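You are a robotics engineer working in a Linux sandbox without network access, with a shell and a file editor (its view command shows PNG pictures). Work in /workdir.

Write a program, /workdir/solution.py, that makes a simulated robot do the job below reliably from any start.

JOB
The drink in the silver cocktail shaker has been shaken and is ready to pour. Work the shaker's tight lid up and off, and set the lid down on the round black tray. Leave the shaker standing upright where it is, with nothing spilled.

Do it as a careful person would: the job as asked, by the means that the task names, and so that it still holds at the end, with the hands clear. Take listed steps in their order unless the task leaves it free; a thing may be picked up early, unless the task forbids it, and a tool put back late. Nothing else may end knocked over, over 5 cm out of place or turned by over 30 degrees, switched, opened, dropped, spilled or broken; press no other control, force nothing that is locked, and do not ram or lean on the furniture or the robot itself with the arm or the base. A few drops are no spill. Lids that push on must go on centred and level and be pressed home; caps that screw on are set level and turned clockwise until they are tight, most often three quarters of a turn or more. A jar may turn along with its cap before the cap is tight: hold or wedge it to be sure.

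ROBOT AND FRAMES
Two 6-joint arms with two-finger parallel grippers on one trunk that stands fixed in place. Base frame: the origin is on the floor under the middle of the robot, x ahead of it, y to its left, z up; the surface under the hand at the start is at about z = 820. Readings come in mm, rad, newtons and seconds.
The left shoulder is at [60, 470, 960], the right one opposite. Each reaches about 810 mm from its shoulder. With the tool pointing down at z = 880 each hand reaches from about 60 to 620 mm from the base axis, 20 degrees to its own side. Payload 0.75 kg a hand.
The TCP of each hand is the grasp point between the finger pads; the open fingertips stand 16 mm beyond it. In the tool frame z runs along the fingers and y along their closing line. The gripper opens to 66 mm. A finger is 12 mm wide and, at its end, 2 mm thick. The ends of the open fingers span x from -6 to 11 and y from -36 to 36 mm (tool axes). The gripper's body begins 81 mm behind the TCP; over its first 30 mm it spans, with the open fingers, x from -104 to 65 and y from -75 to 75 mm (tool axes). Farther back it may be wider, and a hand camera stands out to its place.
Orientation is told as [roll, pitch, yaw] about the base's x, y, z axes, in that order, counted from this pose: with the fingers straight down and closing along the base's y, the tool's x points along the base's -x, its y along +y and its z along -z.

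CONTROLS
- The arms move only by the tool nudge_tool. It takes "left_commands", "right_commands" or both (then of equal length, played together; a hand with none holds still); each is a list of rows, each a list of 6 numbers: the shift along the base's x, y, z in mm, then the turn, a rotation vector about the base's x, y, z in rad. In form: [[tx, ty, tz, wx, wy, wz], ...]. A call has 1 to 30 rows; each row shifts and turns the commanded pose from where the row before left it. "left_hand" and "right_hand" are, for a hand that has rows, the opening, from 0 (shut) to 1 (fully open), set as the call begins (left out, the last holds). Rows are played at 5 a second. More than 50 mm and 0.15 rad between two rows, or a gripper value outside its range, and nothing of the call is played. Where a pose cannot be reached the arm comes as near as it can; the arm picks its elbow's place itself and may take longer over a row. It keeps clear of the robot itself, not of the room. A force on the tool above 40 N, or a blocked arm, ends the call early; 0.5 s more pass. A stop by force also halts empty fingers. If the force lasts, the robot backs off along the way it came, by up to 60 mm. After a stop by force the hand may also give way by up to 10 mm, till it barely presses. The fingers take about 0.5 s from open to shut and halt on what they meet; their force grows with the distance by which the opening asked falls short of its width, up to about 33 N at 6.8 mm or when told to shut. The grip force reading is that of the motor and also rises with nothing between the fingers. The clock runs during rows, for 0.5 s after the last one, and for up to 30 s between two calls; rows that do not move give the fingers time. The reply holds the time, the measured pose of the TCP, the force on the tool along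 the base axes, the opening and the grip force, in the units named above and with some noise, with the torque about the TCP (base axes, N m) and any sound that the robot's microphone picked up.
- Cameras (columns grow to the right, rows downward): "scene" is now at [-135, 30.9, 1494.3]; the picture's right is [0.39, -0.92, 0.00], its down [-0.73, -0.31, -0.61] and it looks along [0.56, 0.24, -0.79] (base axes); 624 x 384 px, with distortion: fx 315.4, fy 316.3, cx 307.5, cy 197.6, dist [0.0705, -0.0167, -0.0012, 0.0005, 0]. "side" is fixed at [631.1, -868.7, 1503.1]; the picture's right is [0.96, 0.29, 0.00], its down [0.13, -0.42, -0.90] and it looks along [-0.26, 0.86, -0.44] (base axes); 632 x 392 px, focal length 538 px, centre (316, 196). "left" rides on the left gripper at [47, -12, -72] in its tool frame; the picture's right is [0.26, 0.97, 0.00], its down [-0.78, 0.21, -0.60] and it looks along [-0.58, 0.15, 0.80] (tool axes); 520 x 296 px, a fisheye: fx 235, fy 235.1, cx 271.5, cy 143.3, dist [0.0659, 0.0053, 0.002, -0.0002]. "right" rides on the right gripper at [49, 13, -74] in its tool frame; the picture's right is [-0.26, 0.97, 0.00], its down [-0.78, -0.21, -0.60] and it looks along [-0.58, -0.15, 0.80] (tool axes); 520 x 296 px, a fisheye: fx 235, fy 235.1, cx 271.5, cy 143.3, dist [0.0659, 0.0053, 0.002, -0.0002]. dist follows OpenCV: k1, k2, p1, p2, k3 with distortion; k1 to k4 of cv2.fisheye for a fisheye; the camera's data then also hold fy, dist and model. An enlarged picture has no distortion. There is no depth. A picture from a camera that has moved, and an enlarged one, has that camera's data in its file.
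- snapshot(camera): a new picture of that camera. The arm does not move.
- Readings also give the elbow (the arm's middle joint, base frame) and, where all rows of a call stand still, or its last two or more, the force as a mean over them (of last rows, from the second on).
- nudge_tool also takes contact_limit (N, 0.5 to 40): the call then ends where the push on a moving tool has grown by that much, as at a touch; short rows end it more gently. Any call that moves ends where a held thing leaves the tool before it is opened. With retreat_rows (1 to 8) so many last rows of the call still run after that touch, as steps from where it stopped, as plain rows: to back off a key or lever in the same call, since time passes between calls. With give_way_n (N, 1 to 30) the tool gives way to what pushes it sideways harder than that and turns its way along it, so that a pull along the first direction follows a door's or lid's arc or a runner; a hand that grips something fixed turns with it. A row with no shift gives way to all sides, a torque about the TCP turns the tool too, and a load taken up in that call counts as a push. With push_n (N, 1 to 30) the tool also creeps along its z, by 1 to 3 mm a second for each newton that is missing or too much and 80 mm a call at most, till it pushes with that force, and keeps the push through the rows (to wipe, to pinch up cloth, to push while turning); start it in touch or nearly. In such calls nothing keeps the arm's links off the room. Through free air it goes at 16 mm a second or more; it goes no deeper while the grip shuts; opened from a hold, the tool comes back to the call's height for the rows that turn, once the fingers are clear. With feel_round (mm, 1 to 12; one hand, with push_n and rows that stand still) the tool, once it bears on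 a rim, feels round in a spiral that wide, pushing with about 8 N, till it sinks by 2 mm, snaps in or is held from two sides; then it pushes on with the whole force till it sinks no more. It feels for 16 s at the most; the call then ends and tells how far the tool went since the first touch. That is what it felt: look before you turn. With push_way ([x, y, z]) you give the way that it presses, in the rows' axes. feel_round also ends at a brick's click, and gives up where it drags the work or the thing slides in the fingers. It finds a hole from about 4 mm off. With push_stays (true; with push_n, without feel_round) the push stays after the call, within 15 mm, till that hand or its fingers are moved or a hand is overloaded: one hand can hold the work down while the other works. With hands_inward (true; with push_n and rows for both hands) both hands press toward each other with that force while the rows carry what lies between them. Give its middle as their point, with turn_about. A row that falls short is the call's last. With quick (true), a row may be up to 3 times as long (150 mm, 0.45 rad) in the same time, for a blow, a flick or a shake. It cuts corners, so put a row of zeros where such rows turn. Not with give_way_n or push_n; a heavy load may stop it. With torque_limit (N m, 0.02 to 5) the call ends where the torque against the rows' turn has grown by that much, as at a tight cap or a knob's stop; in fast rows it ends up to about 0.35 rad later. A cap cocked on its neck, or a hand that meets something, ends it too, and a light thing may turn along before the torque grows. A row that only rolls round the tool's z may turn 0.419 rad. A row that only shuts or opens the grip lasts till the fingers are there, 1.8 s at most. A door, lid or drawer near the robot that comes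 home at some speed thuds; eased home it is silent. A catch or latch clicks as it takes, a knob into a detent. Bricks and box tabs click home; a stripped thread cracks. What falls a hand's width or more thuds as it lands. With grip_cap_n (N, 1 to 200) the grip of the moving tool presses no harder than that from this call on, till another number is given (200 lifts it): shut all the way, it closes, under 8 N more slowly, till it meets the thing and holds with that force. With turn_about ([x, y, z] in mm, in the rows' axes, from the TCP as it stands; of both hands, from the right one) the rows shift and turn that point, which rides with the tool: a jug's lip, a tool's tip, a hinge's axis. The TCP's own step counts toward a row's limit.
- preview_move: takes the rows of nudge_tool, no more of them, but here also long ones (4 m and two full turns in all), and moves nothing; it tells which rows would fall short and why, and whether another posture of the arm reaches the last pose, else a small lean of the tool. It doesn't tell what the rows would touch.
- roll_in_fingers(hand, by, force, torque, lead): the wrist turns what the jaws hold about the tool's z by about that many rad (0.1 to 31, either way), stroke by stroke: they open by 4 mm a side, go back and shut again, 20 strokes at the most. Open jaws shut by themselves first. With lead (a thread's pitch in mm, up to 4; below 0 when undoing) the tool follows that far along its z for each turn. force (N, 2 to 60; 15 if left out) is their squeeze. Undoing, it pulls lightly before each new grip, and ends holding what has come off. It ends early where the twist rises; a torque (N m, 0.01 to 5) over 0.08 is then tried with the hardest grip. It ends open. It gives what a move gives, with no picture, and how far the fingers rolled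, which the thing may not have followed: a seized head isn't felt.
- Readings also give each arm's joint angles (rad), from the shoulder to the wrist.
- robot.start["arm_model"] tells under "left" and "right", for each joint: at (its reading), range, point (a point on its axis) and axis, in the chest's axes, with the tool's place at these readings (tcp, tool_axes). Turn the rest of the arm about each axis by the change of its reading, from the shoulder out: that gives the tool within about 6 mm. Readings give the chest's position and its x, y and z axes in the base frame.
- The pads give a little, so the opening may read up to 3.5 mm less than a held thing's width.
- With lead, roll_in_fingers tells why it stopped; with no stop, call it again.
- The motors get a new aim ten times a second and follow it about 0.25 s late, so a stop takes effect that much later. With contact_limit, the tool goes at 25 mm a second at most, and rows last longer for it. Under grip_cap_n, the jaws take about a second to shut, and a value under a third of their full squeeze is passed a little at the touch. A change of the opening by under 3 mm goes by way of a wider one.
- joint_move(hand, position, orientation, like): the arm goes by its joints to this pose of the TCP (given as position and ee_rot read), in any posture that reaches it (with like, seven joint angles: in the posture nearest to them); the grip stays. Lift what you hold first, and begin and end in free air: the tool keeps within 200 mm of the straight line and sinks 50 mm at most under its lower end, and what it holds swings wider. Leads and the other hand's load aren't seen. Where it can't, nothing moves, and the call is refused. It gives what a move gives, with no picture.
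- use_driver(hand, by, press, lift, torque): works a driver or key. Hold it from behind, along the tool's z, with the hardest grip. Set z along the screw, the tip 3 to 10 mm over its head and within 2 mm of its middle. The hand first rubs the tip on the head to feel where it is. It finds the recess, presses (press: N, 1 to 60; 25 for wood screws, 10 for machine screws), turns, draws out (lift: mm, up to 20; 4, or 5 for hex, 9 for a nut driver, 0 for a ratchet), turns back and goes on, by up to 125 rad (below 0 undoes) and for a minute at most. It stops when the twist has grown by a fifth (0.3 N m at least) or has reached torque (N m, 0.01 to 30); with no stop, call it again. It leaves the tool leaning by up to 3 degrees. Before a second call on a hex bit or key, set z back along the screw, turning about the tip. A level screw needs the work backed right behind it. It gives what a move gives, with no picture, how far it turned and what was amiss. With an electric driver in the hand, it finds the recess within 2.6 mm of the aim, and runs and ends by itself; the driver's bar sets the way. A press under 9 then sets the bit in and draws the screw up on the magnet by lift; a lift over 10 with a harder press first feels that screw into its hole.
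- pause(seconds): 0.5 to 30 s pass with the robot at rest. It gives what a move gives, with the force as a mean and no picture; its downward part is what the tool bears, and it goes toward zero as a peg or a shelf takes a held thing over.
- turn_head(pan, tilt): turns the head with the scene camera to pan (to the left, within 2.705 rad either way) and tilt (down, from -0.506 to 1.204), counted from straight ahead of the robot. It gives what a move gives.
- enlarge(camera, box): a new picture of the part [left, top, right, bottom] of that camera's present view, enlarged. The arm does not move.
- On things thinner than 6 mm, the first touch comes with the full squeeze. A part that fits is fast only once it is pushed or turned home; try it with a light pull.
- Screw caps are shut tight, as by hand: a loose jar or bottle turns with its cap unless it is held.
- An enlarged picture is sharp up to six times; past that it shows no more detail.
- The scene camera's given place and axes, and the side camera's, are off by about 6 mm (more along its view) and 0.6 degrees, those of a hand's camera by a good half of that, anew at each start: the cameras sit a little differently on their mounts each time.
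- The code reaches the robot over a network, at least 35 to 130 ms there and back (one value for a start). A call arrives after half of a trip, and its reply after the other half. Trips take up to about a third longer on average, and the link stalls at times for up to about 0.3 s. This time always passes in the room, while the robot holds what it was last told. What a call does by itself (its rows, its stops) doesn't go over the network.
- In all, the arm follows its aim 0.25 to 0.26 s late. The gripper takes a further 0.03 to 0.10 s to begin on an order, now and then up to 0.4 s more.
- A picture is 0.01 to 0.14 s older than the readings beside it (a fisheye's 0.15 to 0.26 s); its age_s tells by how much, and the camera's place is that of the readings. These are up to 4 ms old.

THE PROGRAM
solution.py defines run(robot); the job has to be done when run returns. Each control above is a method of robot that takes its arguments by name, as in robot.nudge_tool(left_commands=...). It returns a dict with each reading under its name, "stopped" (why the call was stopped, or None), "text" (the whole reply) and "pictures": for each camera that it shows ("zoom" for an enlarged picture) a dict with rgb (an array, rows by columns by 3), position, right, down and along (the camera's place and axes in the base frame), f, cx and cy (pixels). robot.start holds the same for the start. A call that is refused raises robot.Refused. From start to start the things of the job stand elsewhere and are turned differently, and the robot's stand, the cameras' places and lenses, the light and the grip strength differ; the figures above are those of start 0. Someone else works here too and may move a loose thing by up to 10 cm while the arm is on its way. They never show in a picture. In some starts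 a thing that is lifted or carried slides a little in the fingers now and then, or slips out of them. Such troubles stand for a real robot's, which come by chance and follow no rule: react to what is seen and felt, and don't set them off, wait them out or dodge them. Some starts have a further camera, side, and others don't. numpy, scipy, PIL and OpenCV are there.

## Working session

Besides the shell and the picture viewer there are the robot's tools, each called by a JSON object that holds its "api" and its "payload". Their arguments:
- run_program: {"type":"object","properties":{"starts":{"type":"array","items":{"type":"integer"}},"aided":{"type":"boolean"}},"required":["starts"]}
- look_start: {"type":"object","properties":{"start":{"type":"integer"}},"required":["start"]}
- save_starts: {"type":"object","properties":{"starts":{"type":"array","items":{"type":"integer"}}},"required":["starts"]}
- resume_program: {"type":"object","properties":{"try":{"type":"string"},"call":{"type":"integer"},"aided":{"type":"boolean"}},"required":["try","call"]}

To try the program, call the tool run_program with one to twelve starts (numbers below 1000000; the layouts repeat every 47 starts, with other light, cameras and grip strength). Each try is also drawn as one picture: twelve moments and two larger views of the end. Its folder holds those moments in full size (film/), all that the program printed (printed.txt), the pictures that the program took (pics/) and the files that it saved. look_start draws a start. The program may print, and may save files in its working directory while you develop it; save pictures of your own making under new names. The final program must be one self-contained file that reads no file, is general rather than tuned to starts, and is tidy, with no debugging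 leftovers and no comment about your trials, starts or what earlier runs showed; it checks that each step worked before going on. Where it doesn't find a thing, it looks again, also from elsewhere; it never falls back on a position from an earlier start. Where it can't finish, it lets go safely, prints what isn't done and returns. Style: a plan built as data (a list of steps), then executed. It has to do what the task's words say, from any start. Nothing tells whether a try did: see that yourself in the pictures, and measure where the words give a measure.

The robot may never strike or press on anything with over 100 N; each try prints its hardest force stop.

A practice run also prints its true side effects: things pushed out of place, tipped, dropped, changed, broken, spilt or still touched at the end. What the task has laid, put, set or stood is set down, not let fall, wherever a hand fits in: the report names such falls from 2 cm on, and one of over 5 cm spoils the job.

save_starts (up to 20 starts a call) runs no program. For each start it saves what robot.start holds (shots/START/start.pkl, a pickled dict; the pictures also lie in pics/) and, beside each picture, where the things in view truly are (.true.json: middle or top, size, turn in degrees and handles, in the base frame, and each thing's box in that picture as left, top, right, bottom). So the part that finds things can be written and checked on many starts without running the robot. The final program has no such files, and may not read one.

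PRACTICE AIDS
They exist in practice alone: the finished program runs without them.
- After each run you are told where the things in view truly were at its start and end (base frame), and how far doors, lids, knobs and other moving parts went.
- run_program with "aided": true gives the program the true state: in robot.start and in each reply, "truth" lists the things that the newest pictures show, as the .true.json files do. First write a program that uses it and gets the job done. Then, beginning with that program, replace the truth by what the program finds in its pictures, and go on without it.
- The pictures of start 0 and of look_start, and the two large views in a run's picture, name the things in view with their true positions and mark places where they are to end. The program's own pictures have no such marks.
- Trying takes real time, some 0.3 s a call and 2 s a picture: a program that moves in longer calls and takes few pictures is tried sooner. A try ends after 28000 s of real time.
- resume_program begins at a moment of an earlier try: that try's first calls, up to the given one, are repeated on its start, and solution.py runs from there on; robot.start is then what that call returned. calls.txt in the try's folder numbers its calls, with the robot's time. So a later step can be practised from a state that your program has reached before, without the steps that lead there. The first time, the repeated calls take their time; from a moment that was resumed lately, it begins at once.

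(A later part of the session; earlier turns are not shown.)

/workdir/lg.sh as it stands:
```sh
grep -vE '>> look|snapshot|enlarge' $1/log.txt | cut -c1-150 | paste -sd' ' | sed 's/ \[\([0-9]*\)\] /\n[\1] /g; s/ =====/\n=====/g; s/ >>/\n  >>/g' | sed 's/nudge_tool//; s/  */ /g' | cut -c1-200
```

{"api": "run_program", "payload": {"starts": [4,5,6,8,12,13,20,27], "aided": true}}

```text
start 4: the program ran to its end; ended at 879 s after 286 calls; force stops 1, the hardest at 40 N; side effects: none; picture: runs/025_start4/film.png
truly, at the start (base frame, mm): cocktail shaker middle [383.0, 34.0, 903.0], turned -86.0 degrees; round tray middle [479.0, 368.0, 832.0], turned 168.0 degrees; shaker lid middle [383.0, 34.0, 1005.0], turned -86.0 degrees; shot glass middle [635.0, 113.0, 850.0], turned -90.0 degrees; shot glass middle [635.0, 33.0, 850.0], turned -90.0 degrees
truly, at the end (base frame, mm): cocktail shaker middle [392.0, 36.0, 903.0], turned -96.0 degrees; round tray middle [479.0, 368.0, 832.0], turned 168.0 degrees; shot glass middle [635.0, 113.0, 850.0], turned -90.0 degrees; shot glass middle [635.0, 33.0, 850.0], turned -90.0 degrees; cocktail cherry middle [661.0, -50.0, 833.0], turned -90.0 degrees; cocktail cherry middle [629.0, -84.0, 833.0], turned -40.0 degrees; cocktail cherry middle [661.0, -118.0, 833.0], turned 10.0 degrees; garnish dish middle [645.0, -120.0, 835.0], turned -88.0 degrees; cocktail cherry middle [629.0, -152.0, 833.0], turned 60.0 degrees; shaker lid middle [466.0, 396.0, 853.0], turned 61.0 degrees; cocktail cherry middle [661.0, -186.0, 833.0], turned 110.0 degrees; bar spoon middle [605.0, -440.0, 824.0], turned -88.0 degrees; muddler middle [665.0, -420.0, 834.0], turned -93.0 degrees; jigger middle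 [630.0, -685.0, 864.0], turned -90.0 degrees
truly, parts that move: right glass cupboard door turns from 0 (shut) to 108 (open) degrees: 0 at the start, 0 to 0 on the way, 0 at the end; left glass cupboard door turns from 0 (shut) to 108 (open) degrees: 0 at the start, 0 to 0 on the way, 0 at the end
Could not clear the shaker: practice drop at 77
Could not go to the lid: the lid lies where the hand cannot take it
Could not go to the lid: the lid lies where the hand cannot take it
Could not see how things stand: the lid was not found
Could not grip the lid: the left hand does not see what it is to grip
Could not grip the lid: the left hand does not see what it is to grip
Could not grip the lid: stopped in row 2 (left hand): the force on the
Not done: the lid was not seen resting on the tray.

start 5: the program ran to its end; ended at 193 s after 128 calls; force stops 0; side effects: none; picture: runs/025_start5/film.png
truly, at the start (base frame, mm): cocktail shaker middle [402.0, -36.0, 903.0], turned 117.0 degrees; round tray middle [530.0, 264.0, 832.0], turned -11.0 degrees; shaker lid middle [402.0, -36.0, 1005.0], turned 117.0 degrees; cocktail cherry middle [629.0, -184.0, 833.0], turned -40.0 degrees; cocktail cherry middle [629.0, -252.0, 833.0], turned 60.0 degrees
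truly, at the end (base frame, mm): cocktail shaker middle [408.0, -37.0, 903.0], turned 109.0 degrees; round tray middle [530.0, 264.0, 832.0], turned -11.0 degrees; sugar glass middle [430.0, 557.0, 855.0], turned -90.0 degrees; shaker lid middle [527.0, 279.0, 852.0], turned 139.0 degrees; teaspoon middle [575.0, 557.0, 827.0], turned -10.0 degrees; bar spoon middle [605.0, -540.0, 824.0], turned -88.0 degrees; ice bucket handle middle [546.0, 821.0, 987.0], turned to 93.0 degrees (shut 93.0, open -93.0); cocktail glass middle [720.0, 557.0, 890.0], turned -90.0 degrees; muddler middle [665.0, -520.0, 834.0], turned -93.0 degrees; tongs middle [410.0, 772.0, 835.0], turned -87.0 degrees
truly, parts that move: ice bucket handle turns from 93 (shut) to -93 (open) degrees: 93 at the start, 93 to 93 on the way, 93 at the end; right glass cupboard door turns from 0 (shut) to 108 (open) degrees: 0 at the start, 0 to 0 on the way, 0 at the end
Could not clear the shaker: practice drop at 20
Done: the lid rests on the tray and the shaker stands open.

start 6: the program ran to its end; ended at 281 s after 140 calls; force stops 0; side effects: none; picture: runs/025_start6/film.png
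truly, at the start (base frame, mm): cocktail shaker middle [422.0, 107.0, 903.0], turned 173.0 degrees; round tray middle [475.0, 427.0, 832.0], turned -177.0 degrees; shaker lid middle [422.0, 107.0, 1005.0], turned 173.0 degrees; cocktail cherry middle [629.0, -134.0, 833.0], turned -40.0 degrees; shot glass middle [635.0, 157.0, 850.0], turned -90.0 degrees; cocktail cherry middle [629.0, -202.0, 833.0], turned 60.0 degrees; shot glass middle [635.0, 77.0, 850.0], turned -90.0 degrees
truly, at the end (base frame, mm): cocktail shaker middle [422.0, 109.0, 903.0], turned 172.0 degrees; round tray middle [475.0, 427.0, 832.0], turned -177.0 degrees; shaker lid middle [486.0, 408.0, 852.0], turned 143.0 degrees; sugar glass middle [430.0, 697.0, 855.0], turned -90.0 degrees; teaspoon middle [575.0, 697.0, 827.0], turned -10.0 degrees; shot glass middle [635.0, 157.0, 850.0], turned -90.0 degrees; bar spoon middle [605.0, -490.0, 824.0], turned -88.0 degrees; muddler middle [665.0, -470.0, 834.0], turned -93.0 degrees; cocktail glass middle [720.0, 697.0, 890.0], turned -90.0 degrees; shot glass middle [635.0, 77.0, 850.0], turned -90.0 degrees
truly, parts that move: right glass cupboard door turns from 0 (shut) to 108 (open) degrees: 0 at the start, 0 to 0 on the way, 0 at the end; ice bucket handle turns from 93 (shut) to -93 (open) degrees: 93 at the start, 93 to 93 on the way, 93 at the end
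Could not clear the shaker: practice drop at 76
Done: the lid rests on the tray and the shaker stands open.

start 8: the program ran to its end; ended at 294 s after 147 calls; force stops 0; side effects: none; picture: runs/025_start8/film.png
truly, at the start (base frame, mm): cocktail shaker middle [430.0, 186.0, 903.0], turned 147.0 degrees; round tray middle [529.0, 463.0, 832.0], turned -177.0 degrees; shaker lid middle [430.0, 186.0, 1005.0], turned 147.0 degrees
truly, at the end (base frame, mm): cocktail shaker middle [427.0, 193.0, 903.0], turned 154.0 degrees; round tray middle [529.0, 463.0, 832.0], turned -177.0 degrees; shaker lid middle [517.0, 442.0, 852.0], turned 140.0 degrees; sugar glass middle [430.0, 727.0, 855.0], turned -90.0 degrees; shot glass middle [635.0, 187.0, 850.0], turned -90.0 degrees; teaspoon middle [575.0, 727.0, 827.0], turned -10.0 degrees; bar spoon middle [605.0, -440.0, 824.0], turned -88.0 degrees; cocktail glass middle [720.0, 727.0, 890.0], turned -90.0 degrees; shot glass middle [635.0, 107.0, 850.0], turned -90.0 degrees; muddler middle [665.0, -420.0, 834.0], turned -93.0 degrees; jigger middle [630.0, -685.0, 864.0], turned -90.0 degrees
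truly, parts that move: ice bucket handle turns from 93 (shut) to -93 (open) degrees: 93 at the start, 93 to 93 on the way, 93 at the end
Could not clear the shaker: practice drop at 48
Done: the lid rests on the tray and the shaker stands open.

start 12: the program ran to its end; ended at 281 s after 145 calls; force stops 0; side effects: none; picture: runs/025_start12/film.png
truly, at the start (base frame, mm): cocktail shaker middle [589.0, 47.0, 903.0], turned 102.0 degrees; round tray middle [598.0, 336.0, 832.0], turned -175.0 degrees; shaker lid middle [589.0, 47.0, 1005.0], turned 102.0 degrees
truly, at the end (base frame, mm): cocktail shaker middle [590.0, 48.0, 903.0], turned 97.0 degrees; round tray middle [598.0, 336.0, 832.0], turned -174.0 degrees; shaker lid middle [604.0, 315.0, 852.0], turned -55.0 degrees; sugar glass middle [480.0, 597.0, 855.0], turned -90.0 degrees; teaspoon middle [625.0, 597.0, 827.0], turned -10.0 degrees; shot glass middle [685.0, 57.0, 850.0], turned -90.0 degrees; cocktail glass middle [770.0, 597.0, 890.0], turned -90.0 degrees; bar spoon middle [655.0, -490.0, 824.0], turned -88.0 degrees; shot glass middle [685.0, -23.0, 850.0], turned -90.0 degrees
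truly, parts that move: right glass cupboard door turns from 0 (shut) to 108 (open) degrees: 0 at the start, 0 to 0 on the way, 0 at the end
Could not clear the shaker: practice drop at 64
Done: the lid rests on the tray and the shaker stands open.

start 13: the program ran to its end; ended at 278 s after 141 calls; force stops 0; side effects: none; picture: runs/025_start13/film.png
truly, at the start (base frame, mm): cocktail shaker middle [501.0, -122.0, 903.0], turned 97.0 degrees; round tray middle [653.0, 233.0, 832.0], turned -3.0 degrees; shaker lid middle [501.0, -122.0, 1005.0], turned 97.0 degrees
truly, at the end (base frame, mm): cocktail shaker middle [502.0, -122.0, 903.0], turned 97.0 degrees; round tray middle [653.0, 233.0, 832.0], turned -3.0 degrees; shaker lid middle [668.0, 215.0, 853.0], turned 70.0 degrees; sugar glass middle [480.0, 550.0, 855.0], turned -90.0 degrees; shot glass middle [685.0, 10.0, 850.0], turned -90.0 degrees; teaspoon middle [625.0, 550.0, 827.0], turned -10.0 degrees; cocktail glass middle [770.0, 550.0, 890.0], turned -90.0 degrees; shot glass middle [685.0, -70.0, 850.0], turned -90.0 degrees; bar spoon middle [655.0, -540.0, 824.0], turned -88.0 degrees
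truly, parts that move: ice bucket handle turns from 93 (shut) to -93 (open) degrees: 93 at the start, 93 to 93 on the way, 93 at the end; right glass cupboard door turns from 0 (shut) to 108 (open) degrees: 0 at the start, 0 to 0 on the way, 0 at the end
Could not clear the shaker: practice drop at 141
Done: the lid rests on the tray and the shaker stands open.

start 20: the program ran to its end; ended at 573 s after 220 calls; force stops 0; side effects: none; picture: runs/025_start20/film.png
truly, at the start (base frame, mm): cocktail shaker middle [436.0, 136.0, 903.0], turned 141.0 degrees; round tray middle [513.0, 399.0, 832.0], turned 180.0 degrees; shaker lid middle [436.0, 136.0, 1005.0], turned 141.0 degrees; shot glass middle [635.0, 149.0, 850.0], turned -90.0 degrees; cocktail cherry middle [629.0, -134.0, 833.0], turned -40.0 degrees; shot glass middle [635.0, 69.0, 850.0], turned -90.0 degrees; sugar glass middle [430.0, 689.0, 855.0], turned -90.0 degrees
truly, at the end (base frame, mm): cocktail shaker middle [436.0, 136.0, 903.0], turned 140.0 degrees; round tray middle [513.0, 399.0, 832.0], turned 180.0 degrees; shaker lid middle [522.0, 404.0, 853.0], turned -29.0 degrees; sugar glass middle [430.0, 689.0, 855.0], turned -90.0 degrees; teaspoon middle [575.0, 689.0, 827.0], turned -10.0 degrees; shot glass middle [635.0, 149.0, 850.0], turned -90.0 degrees; cocktail glass middle [720.0, 689.0, 890.0], turned -90.0 degrees; bar spoon middle [605.0, -490.0, 824.0], turned -88.0 degrees; muddler middle [665.0, -470.0, 834.0], turned -93.0 degrees; shot glass middle [635.0, 69.0, 850.0], turned -90.0 degrees
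truly, parts that move: left glass cupboard door turns from 0 (shut) to 108 (open) degrees: 0 at the start, 0 to 0 on the way, 0 at the end
Could not clear the shaker: practice drop at 82
Could not lift the lid: the lid is not in the fingers
Could not stand back: stopped in row 1 (left hand): the held thing lef
Could not go to the lid: a move was refused: it found no way there; no
Could not go to the lid: a move was refused: it found no way there; no
Could not go to the lid: a move was refused: it found no way there; no
Done: the lid rests on the tray and the shaker stands open.

start 27: the program ran to its end; ended at 552 s after 204 calls; force stops 0; side effects: none; picture: runs/025_start27/film.png
truly, at the start (base frame, mm): cocktail shaker middle [575.0, -29.0, 903.0], turned 11.0 degrees; round tray middle [536.0, 383.0, 832.0], turned -91.0 degrees; shaker lid middle [575.0, -29.0, 1005.0], turned 11.0 degrees
truly, at the end (base frame, mm): cocktail shaker middle [578.0, -29.0, 903.0], turned 10.0 degrees; round tray middle [533.0, 381.0, 832.0], turned -91.0 degrees; shaker lid middle [547.0, 420.0, 853.0], turned 50.0 degrees; sugar glass middle [480.0, 682.0, 855.0], turned -90.0 degrees; teaspoon middle [625.0, 682.0, 827.0], turned -10.0 degrees; shot glass middle [685.0, 142.0, 850.0], turned -90.0 degrees; cocktail glass middle [770.0, 682.0, 890.0], turned -90.0 degrees; bar spoon middle [655.0, -490.0, 824.0], turned -88.0 degrees
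truly, parts that move: right glass cupboard door turns from 0 (shut) to 108 (open) degrees: 0 at the start, 0 to 0 on the way, 0 at the end; ice bucket handle turns from 93 (shut) to -93 (open) degrees: 93 at the start, 93 to 93 on the way, 93 at the end; left glass cupboard door turns from 0 (shut) to 108 (open) degrees: 0 at the start, 0 to 0 on the way, 0 at the end
Could not clear the shaker: practice drop at 38
Could not go to the lid: a move was refused: it found no way there; no
Could not go to the lid: a move was refused: it found no way there; no
Could not go to the lid: a move was refused: it found no way there; no
Could not go to the lid: a move was refused: it found no way there; no
Done: the lid rests on the tray and the shaker stands open.
```

```bash
cd /workdir; sh lg.sh runs/025_start4 | awk '/practice drop/{c++} c>=1' | grep -vE '>> search|stand_back|take_stock' | cut -c1-210 | awk 'NR>8' | head -150
```

```text
 >> fit 0.43 [390.2 40.5 980.7] d [9.7 2.8 2.7] tilt [ 0.4 -0. ]
===== release_shaker
[65] t=97.9 r c[ 0. -0.2 -0. ] p[403.2 19.7 843.3] F[1.8 1.5 4.1] w62.8 g29.0 q[ 0. -25. 2.]
[66] t=99.5 r c[0. 0. 0.] p[403.5 19.5 843.8] F[3. 1.5 5.4] w65.8 g0.1 q[ 0. -26. 2.]
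[67] t=100.5 r c[1.1 0.9 4.5] p[403.9 19.8 845. ] F[0.4 1.8 3.6] w65.8 g0.1 q[ 1. -26. 2.]
[68] t=102.2 r c[-14.8 -20.2 13. ] p[388.5 -2.4 842.1] F[ 8.4 10.5 -8.6] w65.8 g0.0 q[ 1. -28. 2.]
[69] t=103.8 r c[-41.3 -56.5 45.1] p[347.6 -56.2 894.1] F[ 6.2 11.9 -8.2] w65.8 g0.1 q[ 0. -29. 2.]
[70] joint_move t=106.3 r c[ 248.3 -199. 1160. ] p[ 249.8 -196.7 1147.6] F[ 2.3 2. -7.7] w65.8 g0.0 q[ 0. 56. -0.] T shaker[393.0, 37.0, 903.0] y-97.0 t0
[71] joint_move t=108.1 r c[ 390. -470. 1160.] p[ 393.4 -467.9 1150.7] F[ 5.9 1.3 -0.5] w65.8 g0.1 q[-0. 57. 0.]
 >> fit 0.364 [389.9 40.8 895.4] d [ 4.9 0.8 -4.6] tilt [ 0.4 -0.2]
 >> fit 0.147 [ 398.9 40. 1000. ] d [ 9.6 -1.1 3.7] tilt [-4.4 -8.4]
 >> fit 0.471 [391. 40.6 980. ] d [ 1.7 -0.5 -0.4] tilt [ 0.4 -0.1]
 >> fit 0.071 [525.9 271.2 850.5] d [0.9 1.2 1.5] tilt [-2.6 1.5]
 >> fit 0.045 [558.2 405.7 851.7] d [13.2 10.7 2.7] tilt [ 3.8 -0.1]
===== find_loose_lid
[79] joint_move t=141.9 l c[ 287.5 231. 1160. ] p[ 287.9 233.5 1154.4] F[-2. 3.2 -1.8] w65.9 g0.0 q[ 0. 57. -0.] T shaker[393.0, 37.0, 903.0] y-97.0 t0 er lid[411.0, 117.0, 849.0] y32.0 t121
[80] joint_move t=143.3 l c[338.6 177.3 973.7] p[334.3 180.5 968.1] F[-9.9 8.6 -2.3] w65.9 g0.0 q[-0. 57. 0.]
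[81] pause t=144.4
 >> any 0.285 [410.5 121.8 849.3] tilt 119.0 head 107.0
 >> any 0.282 [410.3 121.9 849.6] tilt 119.0 head 107.0
 >> any 0.12 [422.1 64.4 844. ] tilt 135.0 head -96.0
===== face_lid
===== SETBACK in face_lid the lid lies where the hand cannot take it PRINT Could not go to the lid: the lid lies where the hand cannot take it
[83] joint_move t=175.9 l c[ 287.3 230.7 1160. ] p[ 291.3 227.9 1154. ] F[ 8.3 -6.3 6.1] w65.9 g0.1 q[ 0. 57. -0.]
[84] joint_move t=177.6 l c[ 390. 470. 1160.] p[ 393.5 468.6 1153.2] F[10.8 -1.2 6.6] w65.9 g0.1 q[ 0. 57. 0.] T shaker[393.0, 37.0, 903.0] y-97.0 t0
 >> fit 0.365 [390.5 40.8 894.6] d [ 5.5 0.8 -5.4] tilt [ 0.4 -0.1]
 >> fit 0.147 [ 398.6 40. 1000.4] d [ 8.6 -1. 4.7] tilt [-4.2 -8.5]
 >> fit 0.472 [390.8 40.5 980.1] d [ 0.8 -0.4 0.5] tilt [ 0.4 -0.1]
 >> fit 0.072 [525.8 271.1 850.6] d [0.8 1.1 1.6] tilt [-2.6 1.4]
 >> fit 0.044 [553.1 416.2 851.8] d [13.1 21.2 2.8] tilt [2.6 1.7]
===== find_loose_lid
[92] joint_move t=211.1 l c[ 287.5 231. 1160. ] p[ 287.4 233.2 1154.4] F[-1.9 3.5 -1.9] w65.9 g0.1 q[ 0. 57. 0.] T shaker[393.0, 37.0, 903.0] y-97.0 t0 er lid[411.0, 117.0, 849.0] y32.0 t121
[93] joint_move t=212.5 l c[338.6 177.3 973.7] p[334.8 180.3 968.3] F[-9.7 7.8 -2.2] w65.9 g0.0 q[-0. 57. 0.]
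[94] pause t=213.6
 >> any 0.269 [410.7 121.8 849.2] tilt 119.0 head 108.0
 >> any 0.259 [411. 121.6 848.8] tilt 119.0 head 108.0
 >> any 0.118 [435. 86.5 830.7] tilt 105.0 head 168.0
===== face_lid
===== SETBACK in face_lid the lid lies where the hand cannot take it PRINT Could not go to the lid: the lid lies where the hand cannot take it
[96] joint_move t=244.9 l c[ 287.2 230.6 1160. ] p[ 290.5 228. 1153.3] F[ 8.1 -6.9 8.7] w65.9 g0.0 q[ 0. 57. -0.]
[97] joint_move t=246.6 l c[ 390. 470. 1160.] p[ 393.6 468.5 1153.6] F[11.2 -1.6 6.2] w65.9 g0.0 q[-0. 57. 0.] T shaker[393.0, 37.0, 903.0] y-97.0 t0
 >> fit 0.362 [390. 40.8 895.2] d [ 5. 0.8 -4.8] tilt [ 0.4 -0.1]
 >> fit 0.144 [399.5 39.9 999.4] d [10.1 -1.1 3.2] tilt [-4.3 -8.2]
 >> fit 0.47 [391. 40.6 980. ] d [ 1.6 -0.4 -0.2] tilt [ 0.4 -0. ]
 >> fit 0.073 [527.7 271.5 848.9] d [ 2.7 1.5 -0.1] tilt [-3.5 0.6]
 >> fit 0.045 [558.3 402.7 852.7] d [13.3 7.7 3.7] tilt [ 3.8 -0.4]
===== find_loose_lid
[105] joint_move t=279.6 l c[ 287.5 231. 1160. ] p[ 287.5 233.5 1154.4] F[-0.8 2.4 -2.2] w65.9 g0.2 q[ 0. 57. -0.] T shaker[393.0, 37.0, 903.0] y-97.0 t0 er lid[411.0, 117.0, 849.0] y32.0 t121
[106] joint_move t=281.0 l c[338.6 177.3 973.7] p[334.7 180.6 969. ] F[-8.8 6.9 -1.1] w65.9 g0.1 q[ 0. 56. -0.]
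[107] pause t=282.0
 >> any 0.267 [410.3 121.4 849.4] tilt 119.0 head 107.0
 >> any 0.258 [410.7 121.3 848.9] tilt 119.0 head 108.0
 >> any 0.121 [435. 86.1 830.2] tilt 105.0 head 168.0
===== face_lid
 >> grip 45.0 -1 0 cost 7.99 lid [416.8 100.6 861.6] [-26. 83. -49.]
[109] joint_move t=305.3 l c[ 287.3 230.8 1160. ] p[ 291. 228.5 1146.5] F[-0.4 0.7 -9.7] w65.9 g0.0 q[-0. 92. -0.]
[110] joint_move t=306.8 l c[ 324.8 273.1 1160. ] p[ 326.9 270.6 1153.1] F[ 7.8 -7.4 9.5] w65.9 g0.1 q[ 1. 57. -31.]
[111] joint_move t=308.6 l c[294.2 295.9 918.5] p[293.5 295. 919.3] F[ 0.1 -0.1 9.1] w65.9 g0.1 q[ -0. 5. -30.]
===== grip_lid
[112] joint_move t=309.7 l c[326.1 250.1 896.4] p[321.5 255.1 891.6] F[-7.8 7.3 3.1] w65.9 g0.1 q[ 0. -4. -29.]
[113] t=311.2 l c[0. 0. 0.] p[322.1 254. 891.3] F[-6.3 6. 3.5] w65.9 g0.0 q[ -2. -4. -27.]
 >> fit 0.232 [427.6 126.6 846. ] d [17.3 5.2 -3.3] tilt [-14.9 47. ]
[115] t=313.5 l c[ 52.1 -46.7 -18.1] p[373.2 208.9 872.4] F[-8.3 7.8 4.3] w65.9 g0.0 q[ -2. -5. -26.]
 >> fit 0.223 [423.5 121.8 847.9] d [-4.1 -4.8 1.9] tilt [-14.3 46.6]
[117] t=316.1 l c[ 16.4 -32.3 -11.4] p[391.7 175.9 861.2] F[-8.7 7.5 1.9] w65.9 g0.0 q[ 2. -5. -28.]
 >> fit 0.196 [421.2 120.3 847.9] d [-2.3 -1.5 -0. ] tilt [-14.1 46.7]
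[119] t=318.8 l c[ 8.1 -17.8 -9.3] p[398.6 158.7 851. ] F[-8.4 7.5 5.4] w65.9 g0.0 q[ 1. -5. -28.]
 >> fit 0.192 [421.1 120.4 847.3] d [-0.1 0.1 -0.6] tilt [-13.8 47. ]
[121] t=321.8 l c[ 12.9 -16.9 -8.3] p[412.4 141.5 846.5] F[-12.9 13.8 13.7] w65.4 g0.1 q[ 1. -7. -27.]
[122] t=322.8 l c[ 0. 0. -3.8] p[413.8 140.1 846.3] F[-15.1 13.8 16.5] w65.3 g0.0 q[ 1. -8. -27.]
[123] t=323.8 l c[-2.1 1.9 -3.6] p[414.9 138.8 846.4] F[-4.4 5. 17.7] w65.3 g0.1 q[ 1. -9. -27.]
[124] t=325.0 l c[-3.3 3.1 -3.7] p[414.5 139.5 846.1] F[ 2.8 -1.5 13.7] w65.2 g0.0 q[ 1. -10. -27.]
[125] t=326.1 l c[-2.7 2.5 -3.4] p[414. 139.1 846. ] F[ 3.1 -0.6 6.7] w64.4 g0.0 q[ 1. -9. -25.]
[126] t=327.9 l c[0. 0. 0.] p[408.6 138.8 840.4] F[ 0.3 -1.7 9.4] w32.1 g28.8 q[ 0. -8. -27.] T shaker[392.0, 36.0, 903.0] y-96.0 t0 er lid[407.0, 116.0, 849.0] y34.0 t122
 >> fit 0.183 [417.9 118.4 847.2] d [-3.2 -2. -0.1] tilt [-13.2 46.4]
===== lift_lid
[128] t=330.6 l c[ 2.6 -6.5 11.7] p[408.7 138.6 840.6] F[ 3.2 -3.6 3.6] w32.1 g29.0 q[ 0. -8. -27.]
[129] t=333.6 l c[ 0. 0. 80.] p[406.6 142.8 904.2] F[ -1.1 1.6 -10.5] w32.3 g28.7 q[ -1. 6. -26.] T shaker[392.0, 36.0, 903.0] y-96.0 t0 er lid[409.0, 116.0, 901.0] y26.0 t107
 >> fit 0.192 [422.8 117. 897.4] d [ 6.7 -5.3 -13. ] tilt [-12.2 49.9]
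===== clear_shaker
===== carry_lid
[131] t=337.9 l c[ 21.5 253.4 41.3] p[432. 389.4 958.9] F[14. -2.7 -3.8] w32.3 g28.6 q[ -0. 12. -28.] T shaker[392.0, 36.0, 903.0] y-96.0 t0 er lid[448.0, 373.0, 957.0] y57.0 t108
 >> fit 0.181 [458.9 375.1 952.3] d [-0.2 -0.2 -0.4] tilt [-36.4 36.7] T shaker[392.0, 36.0, 903.0] y-96.0 t0 er lid[447.0, 373.0, 957.0] y57.0 t108
===== set_lid_down
[134] t=343.1 l c[ 0. 0. -53.4] p[431.4 389.2 915.1] F[ 1.4 -1.2 6.8] w32.3 g28.6 q[ -2. -0. -27.] T shaker[392.0, 36.0, 903.0] y-96.0 t0 er lid[447.0, 374.0, 914.0] y57.0 t109
[135] t=344.2 l c[ 0. 0. -5.] p[432.1 390.8 908.9] F[ 2.8 -1.1 7.6] w32.3 g28.6 q[ -1. -2. -27.] T shaker[392.0, 36.0, 903.0] y-96.0 t0 er lid[447.0, 375.0, 908.0] y58.0 t109
[136] t=345.4 l c[ 0. 0. -5.] p[431.8 391.2 904.5] F[2.1 0.7 7.4] w32.3 g29.0 q[ 1. -3. -29.] T shaker[392.0, 36.0, 903.0] y-96.0 t0 er lid[447.0, 376.0, 903.0] y58.0 t109
[137] t=346.6 l c[ 0. 0. -5.] p[431.4 391.1 899.1] F[ 2.5 -0.1 7.9] w32.3 g28.9 q[ 2. -4. -30.] T shaker[392.0, 36.0, 903.0] y-96.0 t0 er lid[446.0, 375.0, 898.0] y58.0 t109
[138] t=347.8 l c[ 0. 0. -5.] p[431.8 391.1 893.8] F[ 2.2 -0.4 8. ] w32.3 g28.8 q[ 1. -6. -30.] T shaker[392.0, 36.0, 903.0] y-96.0 t0 er lid[447.0, 375.0, 893.0] y58.0 t109
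[139] t=348.9 l c[ 0. 0. -5.] p[431.5 391.4 889.5] F[ 2.9 -1.2 7.4] w32.3 g28.8 q[ 1. -7. -29.] T shaker[392.0, 36.0, 903.0] y-96.0 t0 er lid[447.0, 375.0, 888.0] y58.0 t109
[140] t=350.1 l c[ 0. 0. -5.] p[431.8 391.4 884.1] F[ 3.4 -0.1 7.5] w32.3 g29.1 q[ 1. -8. -29.] T shaker[392.0, 36.0, 903.0] y-96.0 t0 er lid[446.0, 374.0, 883.0] y58.0 t109
[141] t=351.3 l c[ 0. 0. -5.] p[431.7 391.3 879.5] F[2.4 0.3 6.9] w32.3 g29.0 q[ 0. -9. -29.] T shaker[392.0, 36.0, 903.0] y-96.0 t0 er lid[446.0, 374.0, 879.0] y58.0 t109
[142] t=352.5 l c[ 0. 0. -5.] p[431.6 391.1 874. ] F[3.3 0.7 8. ] w32.3 g29.3 q[ 0. -11. -29.] T shaker[392.0, 36.0, 903.0] y-96.0 t0 er lid[446.0, 374.0, 873.0] y58.0 t109
[143] t=353.6 l c[ 0. 0. -5.] p[431.3 391.1 869.1] F[ 1.1 -0.2 7.3] w32.3 g28.7 q[ 0. -12. -29.] T shaker[392.0, 36.0, 903.0] y-96.0 t0 er lid[446.0, 373.0, 868.0] y58.0 t109
[144] t=354.8 l c[ 0. 0. -5.] p[431.6 391.4 863.7] F[ 2.4 -0.3 7.6] w32.3 g28.7 q[ 0. -13. -29.] T shaker[392.0, 36.0, 903.0] y-96.0 t0 er lid[446.0, 373.0, 863.0] y58.0 t109
[145] t=356.0 l c[ 0. 0. -5.] p[432.8 390.6 860.6] F[1.1 1.7 6.5] w32.3 g29.2 q[ 1. -15. -29.] T shaker[392.0, 36.0, 903.0] y-96.0 t0 er lid[447.0, 372.0, 860.0] y58.0 t109
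[146] t=357.2 l c[ 0. 0. -5.] p[433.3 390.4 856.4] F[ 3.2 -0.3 9.5] w32.2 g28.9 q[ 1. -16. -29.] T shaker[392.0, 36.0, 903.0] y-96.0 t0 er lid[447.0, 372.0, 858.0] y60.0 t114
[147] t=358.4 l c[ 0. 0. -5.] p[434.1 390.5 852.7] F[ 2. -0.8 10.9] w32.3 g29.4 q[ 1. -17. -29.] T shaker[392.0, 36.0, 903.0] y-96.0 t0 er lid[446.0, 372.0, 855.0] y62.0 t119
[148] t=359.6 l c[ 0. 0. -5.] p[434.9 390.3 849.5] F[ 0.3 -0.6 13. ] w32.1 g28.8 q[ 1. -18. -29.] T shaker[392.0, 36.0, 903.0] y-96.0 t0 er lid[447.0, 371.0, 853.0] y63.0 t122
[149] t=360.7 l c[ 0. 0. -5.] p[436.9 389.6 849.2] F[-1.1 -0.7 17.3] w32.1 g28.7 q[ 1. -20. -29.] T shaker[392.0, 36.0, 903.0] y-96.0 t0 er lid[448.0, 370.0, 853.0] y64.0 t122
[150] t=361.9 l c[ 0. 0. -5.] p[439.2 389.3 848.5] F[-3.8 -0.3 23.8] w32.1 g28.9 q[ 1. -21. -29.] T shaker[392.0, 36.0, 903.0] y-96.0 t0 er lid[450.0, 370.0, 853.0] y64.0 t122
[151] t=363.5 l c[ 9.6 -1.9 20.2] p[439.4 389.1 848.8] F[-0.7 -0.9 -4.8] w32.1 g29.2 q[ -1. -21. -28.] T shaker[392.0, 36.0, 903.0] y-96.0 t0 er lid[451.0, 369.0, 853.0] y64.0 t122
[152] t=365.3 l c[0. 0. 0.] p[439.8 389.7 849.6] F[ 2.4 1.9 -0.1] w65.9 g0.1 q[ 1. -21. -29.] T shaker[392.0, 36.0, 903.0] y-96.0 t0 er lid[445.0, 364.0, 853.0] y70.0 t120
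[153] t=366.2 l c[2. 0.1 5.1] p[439.6 389. 849.6] F[ 3.2 -2.4 -5. ] w65.9 g0.1 q[ 0. -21. -28.] T shaker[392.0, 36.0, 903.0] y-96.0 t0 er lid[445.0, 364.0, 853.0] y71.0 t120
[154] t=367.2 l c[ 1.4 -0.3 4. ] p[440. 388.8 850.7] F[ 0.3 0.6 -11.4] w65.9 g0.1 q[ 0. -21. -28.] T shaker[392.0, 36.0, 903.0] y-96.0 t0 er lid[446.0, 364.0, 853.0] y70.0 t121
[155] t=369.2 l c[-21.7 9.7 20.9] p[422.6 397.4 877. ] F[11.5 -1. -9.7] w65.9 g0.2 q[ 0. -18. -29.] T shaker[392.0, 36.0, 903.0] y-96.0 t0 er lid[466.0, 395.0, 853.0] y62.0 t121
[156] t=370.8 l c[-60.7 27. 67.1] p[363.3 423.6 948.3] F[13. -2.1 -3.3] w65.9 g0.0 q[ 3. 4. -34.] T shaker[392.0, 36.0, 903.0] y-96.0 t0 er lid[466.0, 396.0, 853.0] y61.0 t121
[157] joint_move t=372.6 l c[ 386.2 420.1 1160. ] p[ 388.5 420.7 1148. ] F[-0.4 0.1 -9. ] w65.9 g0.1 q[ 0. 57. -0.]
[158] joint_move t=373.6 l c[ 390. 470. 1160.] p[ 391.9 467.9 1149.1] F[ 4.1 -0.1 -0.6] w65.9 g0.1 q[-0. 57. 0.]
 >> fit 0.327 [389.5 39.3 895.2] d [ 4.5 -0.7 -4.8] tilt [ 0.4 -0.1]
 >> fit 0.158 [400. 39.1 997.9] d [11.1 -0.4 1.7] tilt [-3.1 -7.1]
 >> fit 0.452 [391.5 39.2 979.1] d [ 2.6 -0.3 -1.1] tilt [ 0.3 -0.1]
 >> fit 0.052 [527.5 415.1 848.9] d [-12.5 20.1 -0.1] tilt [ 0.3 -2.3]
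 >> fit 0.077 [526.8 271.4 849.9] d [1.8 1.4 0.9] tilt [-3.1 1.3]
===== find_loose_lid
[166] joint_move t=405.7 l c[ 384.6 410.6 1160. ] p[ 385.7 412.2 1153.1] F[ 2.2 1.3 -0.6] w65.9 g0.1 q[-0. 57. -0.]
[167] joint_move t=406.8 l c[367.3 413.8 966.3] p[367.4 413.6 968.2] F[ 2. -0.5 6.6] w65.9 g0.0 q[-0. 54. 0.]
[168] pause t=407.8
 >> any 0.115 [516.9 403.7 866.9] tilt 8.0 head 80.0
 >> any 0.115 [467.9 396.1 850. ] tilt 118.0 head 179.0
 >> any 0.107 [448.9 430.7 879.6] tilt 34.0 head -135.0
[170] joint_move t=438.6 l c[ 384.6 410.3 1160. ] p[ 384. 411.5 1154.3] F[-10.4 3.2 -12.3] w65.9 g0.0 q[-0. 91. 0.]
[171] joint_move t=440.1 l c[ 296.7 240. 1160. ] p[ 299.8 238.6 1153. ] F[ 7.4 -5.2 8.9] w65.9 g0.1 q[-0. 57. 0.]
[172] joint_move t=441.5 l c[374.2 164.7 975.1] p[369.9 167.8 969.8] F[-7.9 7.5 -0.4] w65.9 g0.1 q[-0. 43. 0.]
[173] pause t=442.5
 >> any 0.095 [508.3 11.8 832. ] tilt 123.0 head 165.0
 >> any 0.094 [508.7 18.7 843.4] tilt 27.0 head 134.0
 >> any 0.089 [533.9 1. 875.2] tilt 162.0 head -127.0
[175] joint_move t=473.5 l c[ 296.3 239.6 1160. ] p[ 299.3 237.7 1146.5] F[ 1.2 0.5 -8.4] w65.9 g0.0 q[ 0. 79. -0.]
[176] joint_move t=474.7 l c[ 319.6 266.3 1160. ] p[ 321.2 263.4 1153. ] F[ 6.9 -7.2 9.4] w65.9 g0.0 q[-0. 57. 0.]
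[177] joint_move t=476.6 l c[ 485.9 135.9 1007. ] p[483.1 136.2 999.1] F[-17.7 12.7 -7.5] w65.9 g0.0 q[ 0. 74. -0.]
[178] pause t=477.7
 >> any 0.149 [654.5 107.7 812.3] tilt 106.0 head 150.0
 >> any 0.147 [650.6 21.8 819.2] tilt 111.0 head 130.0
 >> any 0.134 [613.2 107.7 812.4] tilt 32.0 head 92.0
===== SETBACK in find_loose_lid the lid was not found
[180] joint_move t=509.3 l c[ 319.1 265.6 1160. ] p[ 322.1 264.1 1153.1] F[ 9.3 -3.7 8.7] w65.9 g0.1 q[-0. 57. 0.]
[181] joint_move t=510.8 l c[ 390. 470. 1160.] p[ 392.4 468.2 1152.5] F[10.7 -2.3 10.1] w65.9 g0.1 q[ 0. 57. -0.]
 >> fit 0.325 [389.2 39.5 895.5] d [ 4.2 -0.5 -4.5] tilt [ 0.4 -0.2]
 >> fit 0.158 [399.6 39.1 998.5] d [11. -0.7 2. ] tilt [-3.3 -6.9]
 >> fit 0.454 [391.5 39.1 979.1] d [ 2.8 -0.6 -1.4] tilt [ 0.3 -0.2]
 >> fit 0.056 [526.9 415. 849.6] d [-13.1 20. 0.6] tilt [ 0.2 -1.8]
 >> fit 0.075 [526.7 271.2 850. ] d [1.7 1.2 1. ] tilt [-3. 1.2]
===== find_loose_lid
[189] joint_move t=543.1 l c[ 296.7 240. 1160. ] p[ 297.4 242.5 1156.1] F[-1.4 3.5 -1.4] w65.9 g0.1 q[ 0. 57. -0.]
[190] joint_move t=544.5 l c[373.9 165. 975.4] p[369.4 168. 969.2] F[-10.8 7.9 -2. ] w65.9 g0.0 q[ 0. 43. -0.]
[191] pause t=545.6
 >> any 0.114 [518.6 6.9 874.1] tilt 124.0 head 169.0
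 >> any 0.109 [517.6 9.1 874.9] tilt 125.0 head 168.0
 >> any 0.099 [532.5 2.9 876.3] tilt 162.0 head -127.0
```

```bash
cd /workdir; for s in 20 27; do echo "#### $s"; grep -E "REFUSED|>> any|>> grip|^=====|lid\[" runs/025_start$s/log.txt | awk '/practice drop/{c++} c>=1' | grep -vE 'stand_back|take_stock' | sed 's/.*er lid/  lid/' | awk '/^  lid/{l=$0;next} {if(l)print l; l=""; print}' | cut -c1-260; done
```

```text
#### 20
===== SETBACK in clear_shaker practice drop at 82
  lid[436.0, 289.0, 853.0] y-155.0 t120
===== release_shaker
===== find_loose_lid
>> any 0.278 [436.3 289.2 850.2] tilt 124.0 head -53.0
>> any 0.252 [435.2 305.6 852.6] tilt 139.0 head 20.0
>> any 0.249 [434.4 292.2 855.4] tilt 124.0 head -45.0
===== face_lid
>> grip 65.0 1 -1 cost 0.75 lid [423.8 305.7 864.1] [ 50. -66. -56.]
===== grip_lid
  lid[435.0, 301.0, 853.0] y-139.0 t120
===== lift_lid
  lid[484.0, 273.0, 853.0] y-69.0 t121
===== SETBACK in lift_lid the lid is not in the fingers
  lid[484.0, 266.0, 853.0] y-65.0 t121
===== find_loose_lid
>> any 0.194 [489.8 265.4 854.9] tilt 121.0 head -179.0
>> any 0.109 [515.8 281.2 866.2] tilt 144.0 head 94.0
>> any 0.096 [543.9 254.  862.2] tilt 12.0 head 28.0
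===== face_lid
>> grip 105.0 1 -1 cost 1.46 lid [511.1 265.6 867.9] [-85.  -1. -52.]
[122] joint_move REFUSED it found no way there; nothing moved
===== SETBACK in face_lid a move was refused: it found no way there; nothing moved
===== find_loose_lid
>> any 0.201 [489.4 265.8 855.8] tilt 122.0 head -179.0
>> any 0.2 [489.6 265.7 855.5] tilt 122.0 head -179.0
>> any 0.099 [512.9 257.4 835.8] tilt 42.0 head -87.0
===== face_lid
>> grip 105.0 1 -1 cost 1.44 lid [510.5 266.1 869.2] [-85.  -1. -53.]
[137] joint_move REFUSED it found no way there; nothing moved
===== SETBACK in face_lid a move was refused: it found no way there; nothing moved
===== find_loose_lid
>> any 0.188 [490.4 265.2 854.2] tilt 121.0 head -179.0
>> any 0.187 [490.2 265.2 854.3] tilt 121.0 head -179.0
>> any 0.185 [490.4 265.2 854.2] tilt 121.0 head -179.0
===== face_lid
>> grip 105.0 1 -1 cost 1.46 lid [511.8 265.5 867.1] [-86.  -1. -51.]
[152] joint_move REFUSED it found no way there; nothing moved
===== SETBACK in face_lid a move was refused: it found no way there; nothing moved
===== find_loose_lid
>> any 0.179 [489.6 265.7 855.3] tilt 122.0 head -179.0
>> any 0.176 [489.6 265.6 855.3] tilt 122.0 head -180.0
>> any 0.16 [490.2 265.4 854.3] tilt 121.0 head -180.0
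===== face_lid
>> grip 62.5 -1 0 cost 1.44 lid [510.9 265.8 868.4] [-85.  -1. -52.]
===== grip_lid
  lid[489.0, 267.0, 854.0] y-61.0 t120
===== lift_lid
  lid[486.0, 268.0, 918.0] y-62.0 t120
===== clear_shaker
===== carry_lid
  lid[510.0, 415.0, 940.0] y-41.0 t120
===== set_lid_down
  lid[522.0, 404.0, 853.0] y-29.0 t121
===== find_loose_lid
>> any 0.158 [527.5 405.2 856.5] tilt 122.0 head -170.0
>> any 0.157 [527.7 405.  856.1] tilt 122.0 head -171.0
>> any 0.099 [584.5 395.7 868.1] tilt 8.0 head -89.0
#### 27
===== SETBACK in clear_shaker practice drop at 38
  lid[528.0, 60.0, 849.0] y54.0 t121
===== release_shaker
===== find_loose_lid
  lid[528.0, 60.0, 849.0] y54.0 t121
>> any 0.243 [523.   66.1 848.9] tilt 100.0 head 75.0
>> any 0.237 [524.1  61.3 846.9] tilt 118.0 head 56.0
>> any 0.236 [524.3  61.1 846.5] tilt 118.0 head 56.0
===== face_lid
>> grip 82.5 1 1 cost 4.16 lid [511.7  43.  858.6] [ 50.  73. -47.]
[89] joint_move REFUSED it found no way there; nothing moved
===== SETBACK in face_lid a move was refused: it found no way there; nothing moved
===== find_loose_lid
  lid[528.0, 60.0, 849.0] y54.0 t121
>> any 0.236 [524.1  61.4 847.2] tilt 118.0 head 56.0
>> any 0.236 [522.9  66.  849.1] tilt 100.0 head 75.0
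>> any 0.232 [523.9  61.5 847.3] tilt 118.0 head 56.0
===== face_lid
>> grip 82.5 1 1 cost 4.39 lid [511.7  43.  858.8] [ 49.  74. -46.]
[104] joint_move REFUSED it found no way there; nothing moved
===== SETBACK in face_lid a move was refused: it found no way there; nothing moved
===== find_loose_lid
  lid[528.0, 60.0, 849.0] y54.0 t121
>> any 0.231 [524.6  61.4 846.9] tilt 118.0 head 56.0
>> any 0.228 [525.   61.1 846.5] tilt 118.0 head 55.0
>> any 0.228 [523.1  66.  849. ] tilt 100.0 head 75.0
===== face_lid
>> grip 80.0 1 1 cost 3.77 lid [512.2  43.2 858.8] [ 50.  73. -48.]
[119] joint_move REFUSED it found no way there; nothing moved
===== SETBACK in face_lid a move was refused: it found no way there; nothing moved
===== find_loose_lid
  lid[528.0, 60.0, 849.0] y54.0 t121
>> any 0.258 [523.2  66.3 849.2] tilt 100.0 head 75.0
>> any 0.239 [524.8  61.1 846.4] tilt 118.0 head 55.0
>> any 0.229 [524.   61.5 847.4] tilt 118.0 head 56.0
===== face_lid
>> grip 80.0 1 1 cost 4.1 lid [512.3  43.  858.2] [ 50.  72. -48.]
[134] joint_move REFUSED it found no way there; nothing moved
===== SETBACK in face_lid a move was refused: it found no way there; nothing moved
===== find_loose_lid
  lid[528.0, 60.0, 849.0] y54.0 t121
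>> any 0.244 [523.1  65.9 849. ] tilt 100.0 head 75.0
>> any 0.214 [524.4  61.2 846.7] tilt 118.0 head 56.0
>> any 0.168 [529.4  57.3 843.8] tilt 119.0 head 57.0
===== face_lid
>> grip 55.0 -1 0 cost 2.99 lid [516.5  42.2 853.5] [ 26.  95. -18.]
===== grip_lid
  lid[524.0, 52.0, 849.0] y47.0 t121
===== lift_lid
  lid[519.0, 54.0, 898.0] y42.0 t121
===== clear_shaker
===== carry_lid
  lid[526.0, 415.0, 954.0] y79.0 t118
===== set_lid_down
  lid[547.0, 420.0, 853.0] y50.0 t121
===== find_loose_lid
>> any 0.159 [550.8 417.  845.7] tilt 119.0 head 110.0
>> any 0.158 [550.5 417.  846. ] tilt 119.0 head 110.0
>> any 0.128 [555.2 403.8 868.5] tilt 45.0 head 101.0
```

```bash
cd /workdir; ls runs/017_start28 | head -30; cat runs/017_start28/printed.txt; sh lg.sh runs/017_start28 | tail -32 | cut -c1-200; grep -B3 REFUSED runs/025_start20/log.txt | head -12;  grep -B4 REFUSED runs/025_start27/log.txt | head -12
```

```text
calls.txt
film
film.png
fit005_01.jpg
fit008_02.jpg
fit011_03.jpg
fit014_04.jpg
fit017_05.jpg
fit018_06.jpg
fit028_07.jpg
fit030_08.jpg
fit032_09.jpg
fit034_10.jpg
fit038_11.jpg
fit045_12.jpg
fit056_13.jpg
fit057_14.jpg
log.pkl
log.txt
pics
printed.txt
solution.py
carry_lid: stopped in row 6 (left hand): the held thing left the tool; the commanded pose is now the
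[31] t=49.7 l c[ 27.8 -19.7 -6.6] p[ 395.8 216.8 1034.9] F[-9.7 7.1 -2.5] w66.2 g0.0 q[ 0. 24. -5.]
 >> fit 0.233 [430.4 192.3 994.9] d [-0.2 1.8 1.6] tilt [-3.5 -1.8]
[33] t=52.4 l c[ 16.3 -11.9 -4.6] p[ 412.4 204.5 1031.9] F[-6.9 5.4 -0.7] w66.2 g0.1 q[ 0. 23. -5.]
 >> fit 0.195 [430.7 193.5 996.6] d [0.3 1.2 1.7] tilt [-3. -2.3]
[35] t=55.5 l c[ 16.4 -11.8 -6.5] p[ 427.6 194. 1023.1] F[-10.8 7.3 -2.6] w66.2 g0.0 q[ 0. 22. -5.] T shaker[428.0, 191.0, 903.0] y-16.0 t0 er lid[428.0, 191.0, 1005.0] y-16.0 t0
[36] t=56.5 l c[0. 0. 2.3] p[ 428.5 193.4 1025.9] F[-10.1 7.2 -4.9] w66.2 g0.0 q[-0. 22. -5.]
[37] t=58.3 l c[0. 0. 0.] p[ 429.4 192.9 1027. ] F[-5.8 3.3 0.7] w32.2 g33.2 q[ 0. 23. -5.]
 >> fit 0.219 [430.6 194.1 997. ] d [-0.1 0.6 0.5] tilt [-1.9 -3.9]
===== work_lid_off
[39] t=60.6 r c[ 0. 0. -8.] p[439.7 172.8 845.2] F[-14. -17.2 9.5] w63.1 g33.3 q[3. 1. 1.]
[40] t=61.8 l c[0. 0. 6.] p[ 429.4 193.4 1027.1] F[-8.7 7.1 -8.4] w32.2 g33.1 q[-0. 23. -5.] r c[ 0. 0. -1.5] p[439.7 173. 845.3] F[ -9.3 -10.9 8.5] w63.1 g33.2 q[3. 1. 1.] T shaker[428.0, 192.0, 903.
[41] t=63.0 HEARD pop l c[0. 0. 6.] p[ 429.9 193.1 1029.9] F[-5.6 6. -8.2] w32.2 g32.9 q[-0. 24. -5.] r c[ 0. 0. -1.5] p[439.9 173.4 845.1] F[-2.8 -3.9 9.6] w63.1 g33.6 q[3. 1. 1.] T shaker[429.0, 192
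[42] t=64.2 l c[0. 0. 6.] p[ 430.5 192.3 1033.8] F[-4.9 1.8 -8.8] w32.2 g32.8 q[ 0. 25. -5.] r c[ 0. 0. -1.5] p[440. 173.5 845.1] F[2.4 3.5 7.5] w63.1 g33.0 q[3. 0. 1.] T shaker[429.0, 192.0, 903.0] y
[43] t=65.4 l c[0. 0. 6.] p[ 430.9 192. 1037.6] F[-2. -0.4 -9.4] w32.2 g32.7 q[ 0. 27. -5.] r c[ 0. 0. -1.5] p[440. 173.6 845.3] F[-12.2 -15.1 11.4] w63.1 g33.0 q[3. 0. 1.] T shaker[429.0, 192.0, 903.
[44] t=66.8 l c[ 0. 0. 34.4] p[ 433.3 190.4 1070.8] F[ 1.5 0.9 -10.1] w32.2 g33.1 q[-0. 34. -5.] T shaker[429.0, 192.0, 903.0] y-16.0 t0 er lid[432.0, 189.0, 1048.0] y-17.0 t0
 >> fit 0.18 [ 436.1 192.7 1040.7] d [2.1 1.2 0.3] tilt [-0.6 -2.6]
===== carry_lid T shaker[429.0, 192.0, 903.0] y-16.0 t0 er lid[432.0, 188.0, 1049.0] y-17.0 t0
 >> search 20 [([490, 455], 0.41), ([445, 450], 0.16), ([495, 400], 0.12)]
[47] t=70.1 STOP=stopped in row 6 (left hand): the held thing left the tool; the commanded pose is now the measured one l c[ 22.9 107.6 0. ] p[ 456.4 296.3 1081.4] F[3.4 0. 3.8] w0.0 g25.7 q[ -1. 34. 
===== SETBACK in carry_lid stopped in row 6 (left hand): the held thing left the tool; the commanded pose is now the measured one
[48] joint_move t=71.4 l c[ 390. 470. 1160.] p[ 393.3 468.2 1147.8] F[ 1. -1.6 -6.8] w0.0 g25.7 q[-0. 56. 0.]
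===== release_shaker
[49] t=73.1 r c[ 0. 0. 19.] p[440.3 172.1 845.3] F[ 7.5 11.5 -9. ] w63.1 g32.6 q[2. 1. 2.] T shaker[429.0, 191.0, 903.0] y-16.0 t0 er lid[533.0, 451.0, 852.0] y-93.0 t0
[50] t=74.7 r c[0. 0. 0.] p[439.9 171.5 844.3] F[ 7.2 11.1 -8.4] w66.0 g0.1 q[1. 2. 3.] T shaker[428.0, 191.0, 903.0] y-16.0 t0 er lid[533.0, 451.0, 852.0] y-93.0 t0
[51] t=75.7 r c[0. 0. 4.] p[440.4 171.4 847.3] F[ 14.5 23.9 -10.6] w66.0 g0.1 q[0. 2. 4.]
[52] t=77.5 r c[-13.4 -21.1 3.3] p[427.7 150.2 852.2] F[15.4 22.7 -8.4] w66.0 g0.0 q[ 1. -3. 3.] T shaker[428.0, 191.0, 903.0] y-17.0 t0 er lid[533.0, 451.0, 852.0] y-93.0 t0
[53] t=79.0 r c[-37.5 -59.1 45.8] p[390.4 94.3 906.6] F[10.3 19. -7. ] w66.0 g0.0 q[ 0. -9. 3.]
===== check
[54] joint_move t=81.1 r c[ 390. -470. 1160.] p[ 395.3 -468.6 1153. ] F[10.6 1.5 6.4] w66.0 g0.0 q[-0. 56. 0.]
 >> fit 0.32 [426.1 201.8 895.1] d [7.2 1.7 1.8] tilt [ 0.3 -0.2]
 >> search 25 [([525, 455], 0.29), ([550, 360], 0.15), ([445, 345], 0.15)]
 >> fit 0.29 [525. 458.7 849.3] d [0. 3.7 0.3] tilt [ 0.3 -0.2]
    l c[ 364.4  342.5 1160. ] p[ 368.4  339.9 1145.3] F[ 1.1 -1.  -8.4] w66.2 g0.0 q[ 0. 91. -0.]
[121] joint_move t=278.0
    l c[ 369.9  356.5 1160. ] p[ 373.4  353.9 1152.7] F[11.5 -5.3  9.2] w66.2 g0.1 q[   0.   57. -154.]
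[122] joint_move REFUSED it found no way there; nothing moved
--
    l c[ 364.4  342.5 1160. ] p[ 368.6  340.1 1145.2] F[ 0.6 -1.  -9.2] w66.2 g0.1 q[ 0. 91.  0.]
[136] joint_move t=339.3
    l c[ 370.   356.9 1160. ] p[ 373.1  355.4 1152.7] F[11.5 -2.9  9.4] w66.2 g0.0 q[   0.   57. -154.]
[137] joint_move REFUSED it found no way there; nothing moved
--
    l c[ 364.2  342.2 1160. ] p[ 368.   340.5 1144.9] F[ 1.3 -0.6 -7.7] w66.2 g0.1 q[-0. 91.  0.]
[151] joint_move t=409.4
[87] joint_move t=180.5
    l c[ 306.2  250.2 1160. ] p[ 311.5  246.  1151.8] F[10.4 -8.1  8.2] w66.1 g0.1 q[ 0. 92. -0.]
[88] joint_move t=182.7
    l c[ 267.6  213.5 1160. ] p[ 270.1  211.3 1152.4] F[ 8.5 -6.8  7.3] w66.1 g0.1 q[  0.  57. 110.]
[89] joint_move REFUSED it found no way there; nothing moved
--
[102] joint_move t=252.4
    l c[ 306.2  250.3 1160. ] p[ 311.4  245.8 1151.1] F[ 9.6 -7.7  8.5] w66.1 g0.0 q[ 0. 92.  0.]
[103] joint_move t=254.6
    l c[ 267.7  213.5 1160. ] p[ 270.1  211.5 1152.6] F[ 8.6 -6.6  9.1] w66.1 g0.0 q[  0.  57. 111.]
[104] joint_move REFUSED it found no way there; nothing moved
--
```

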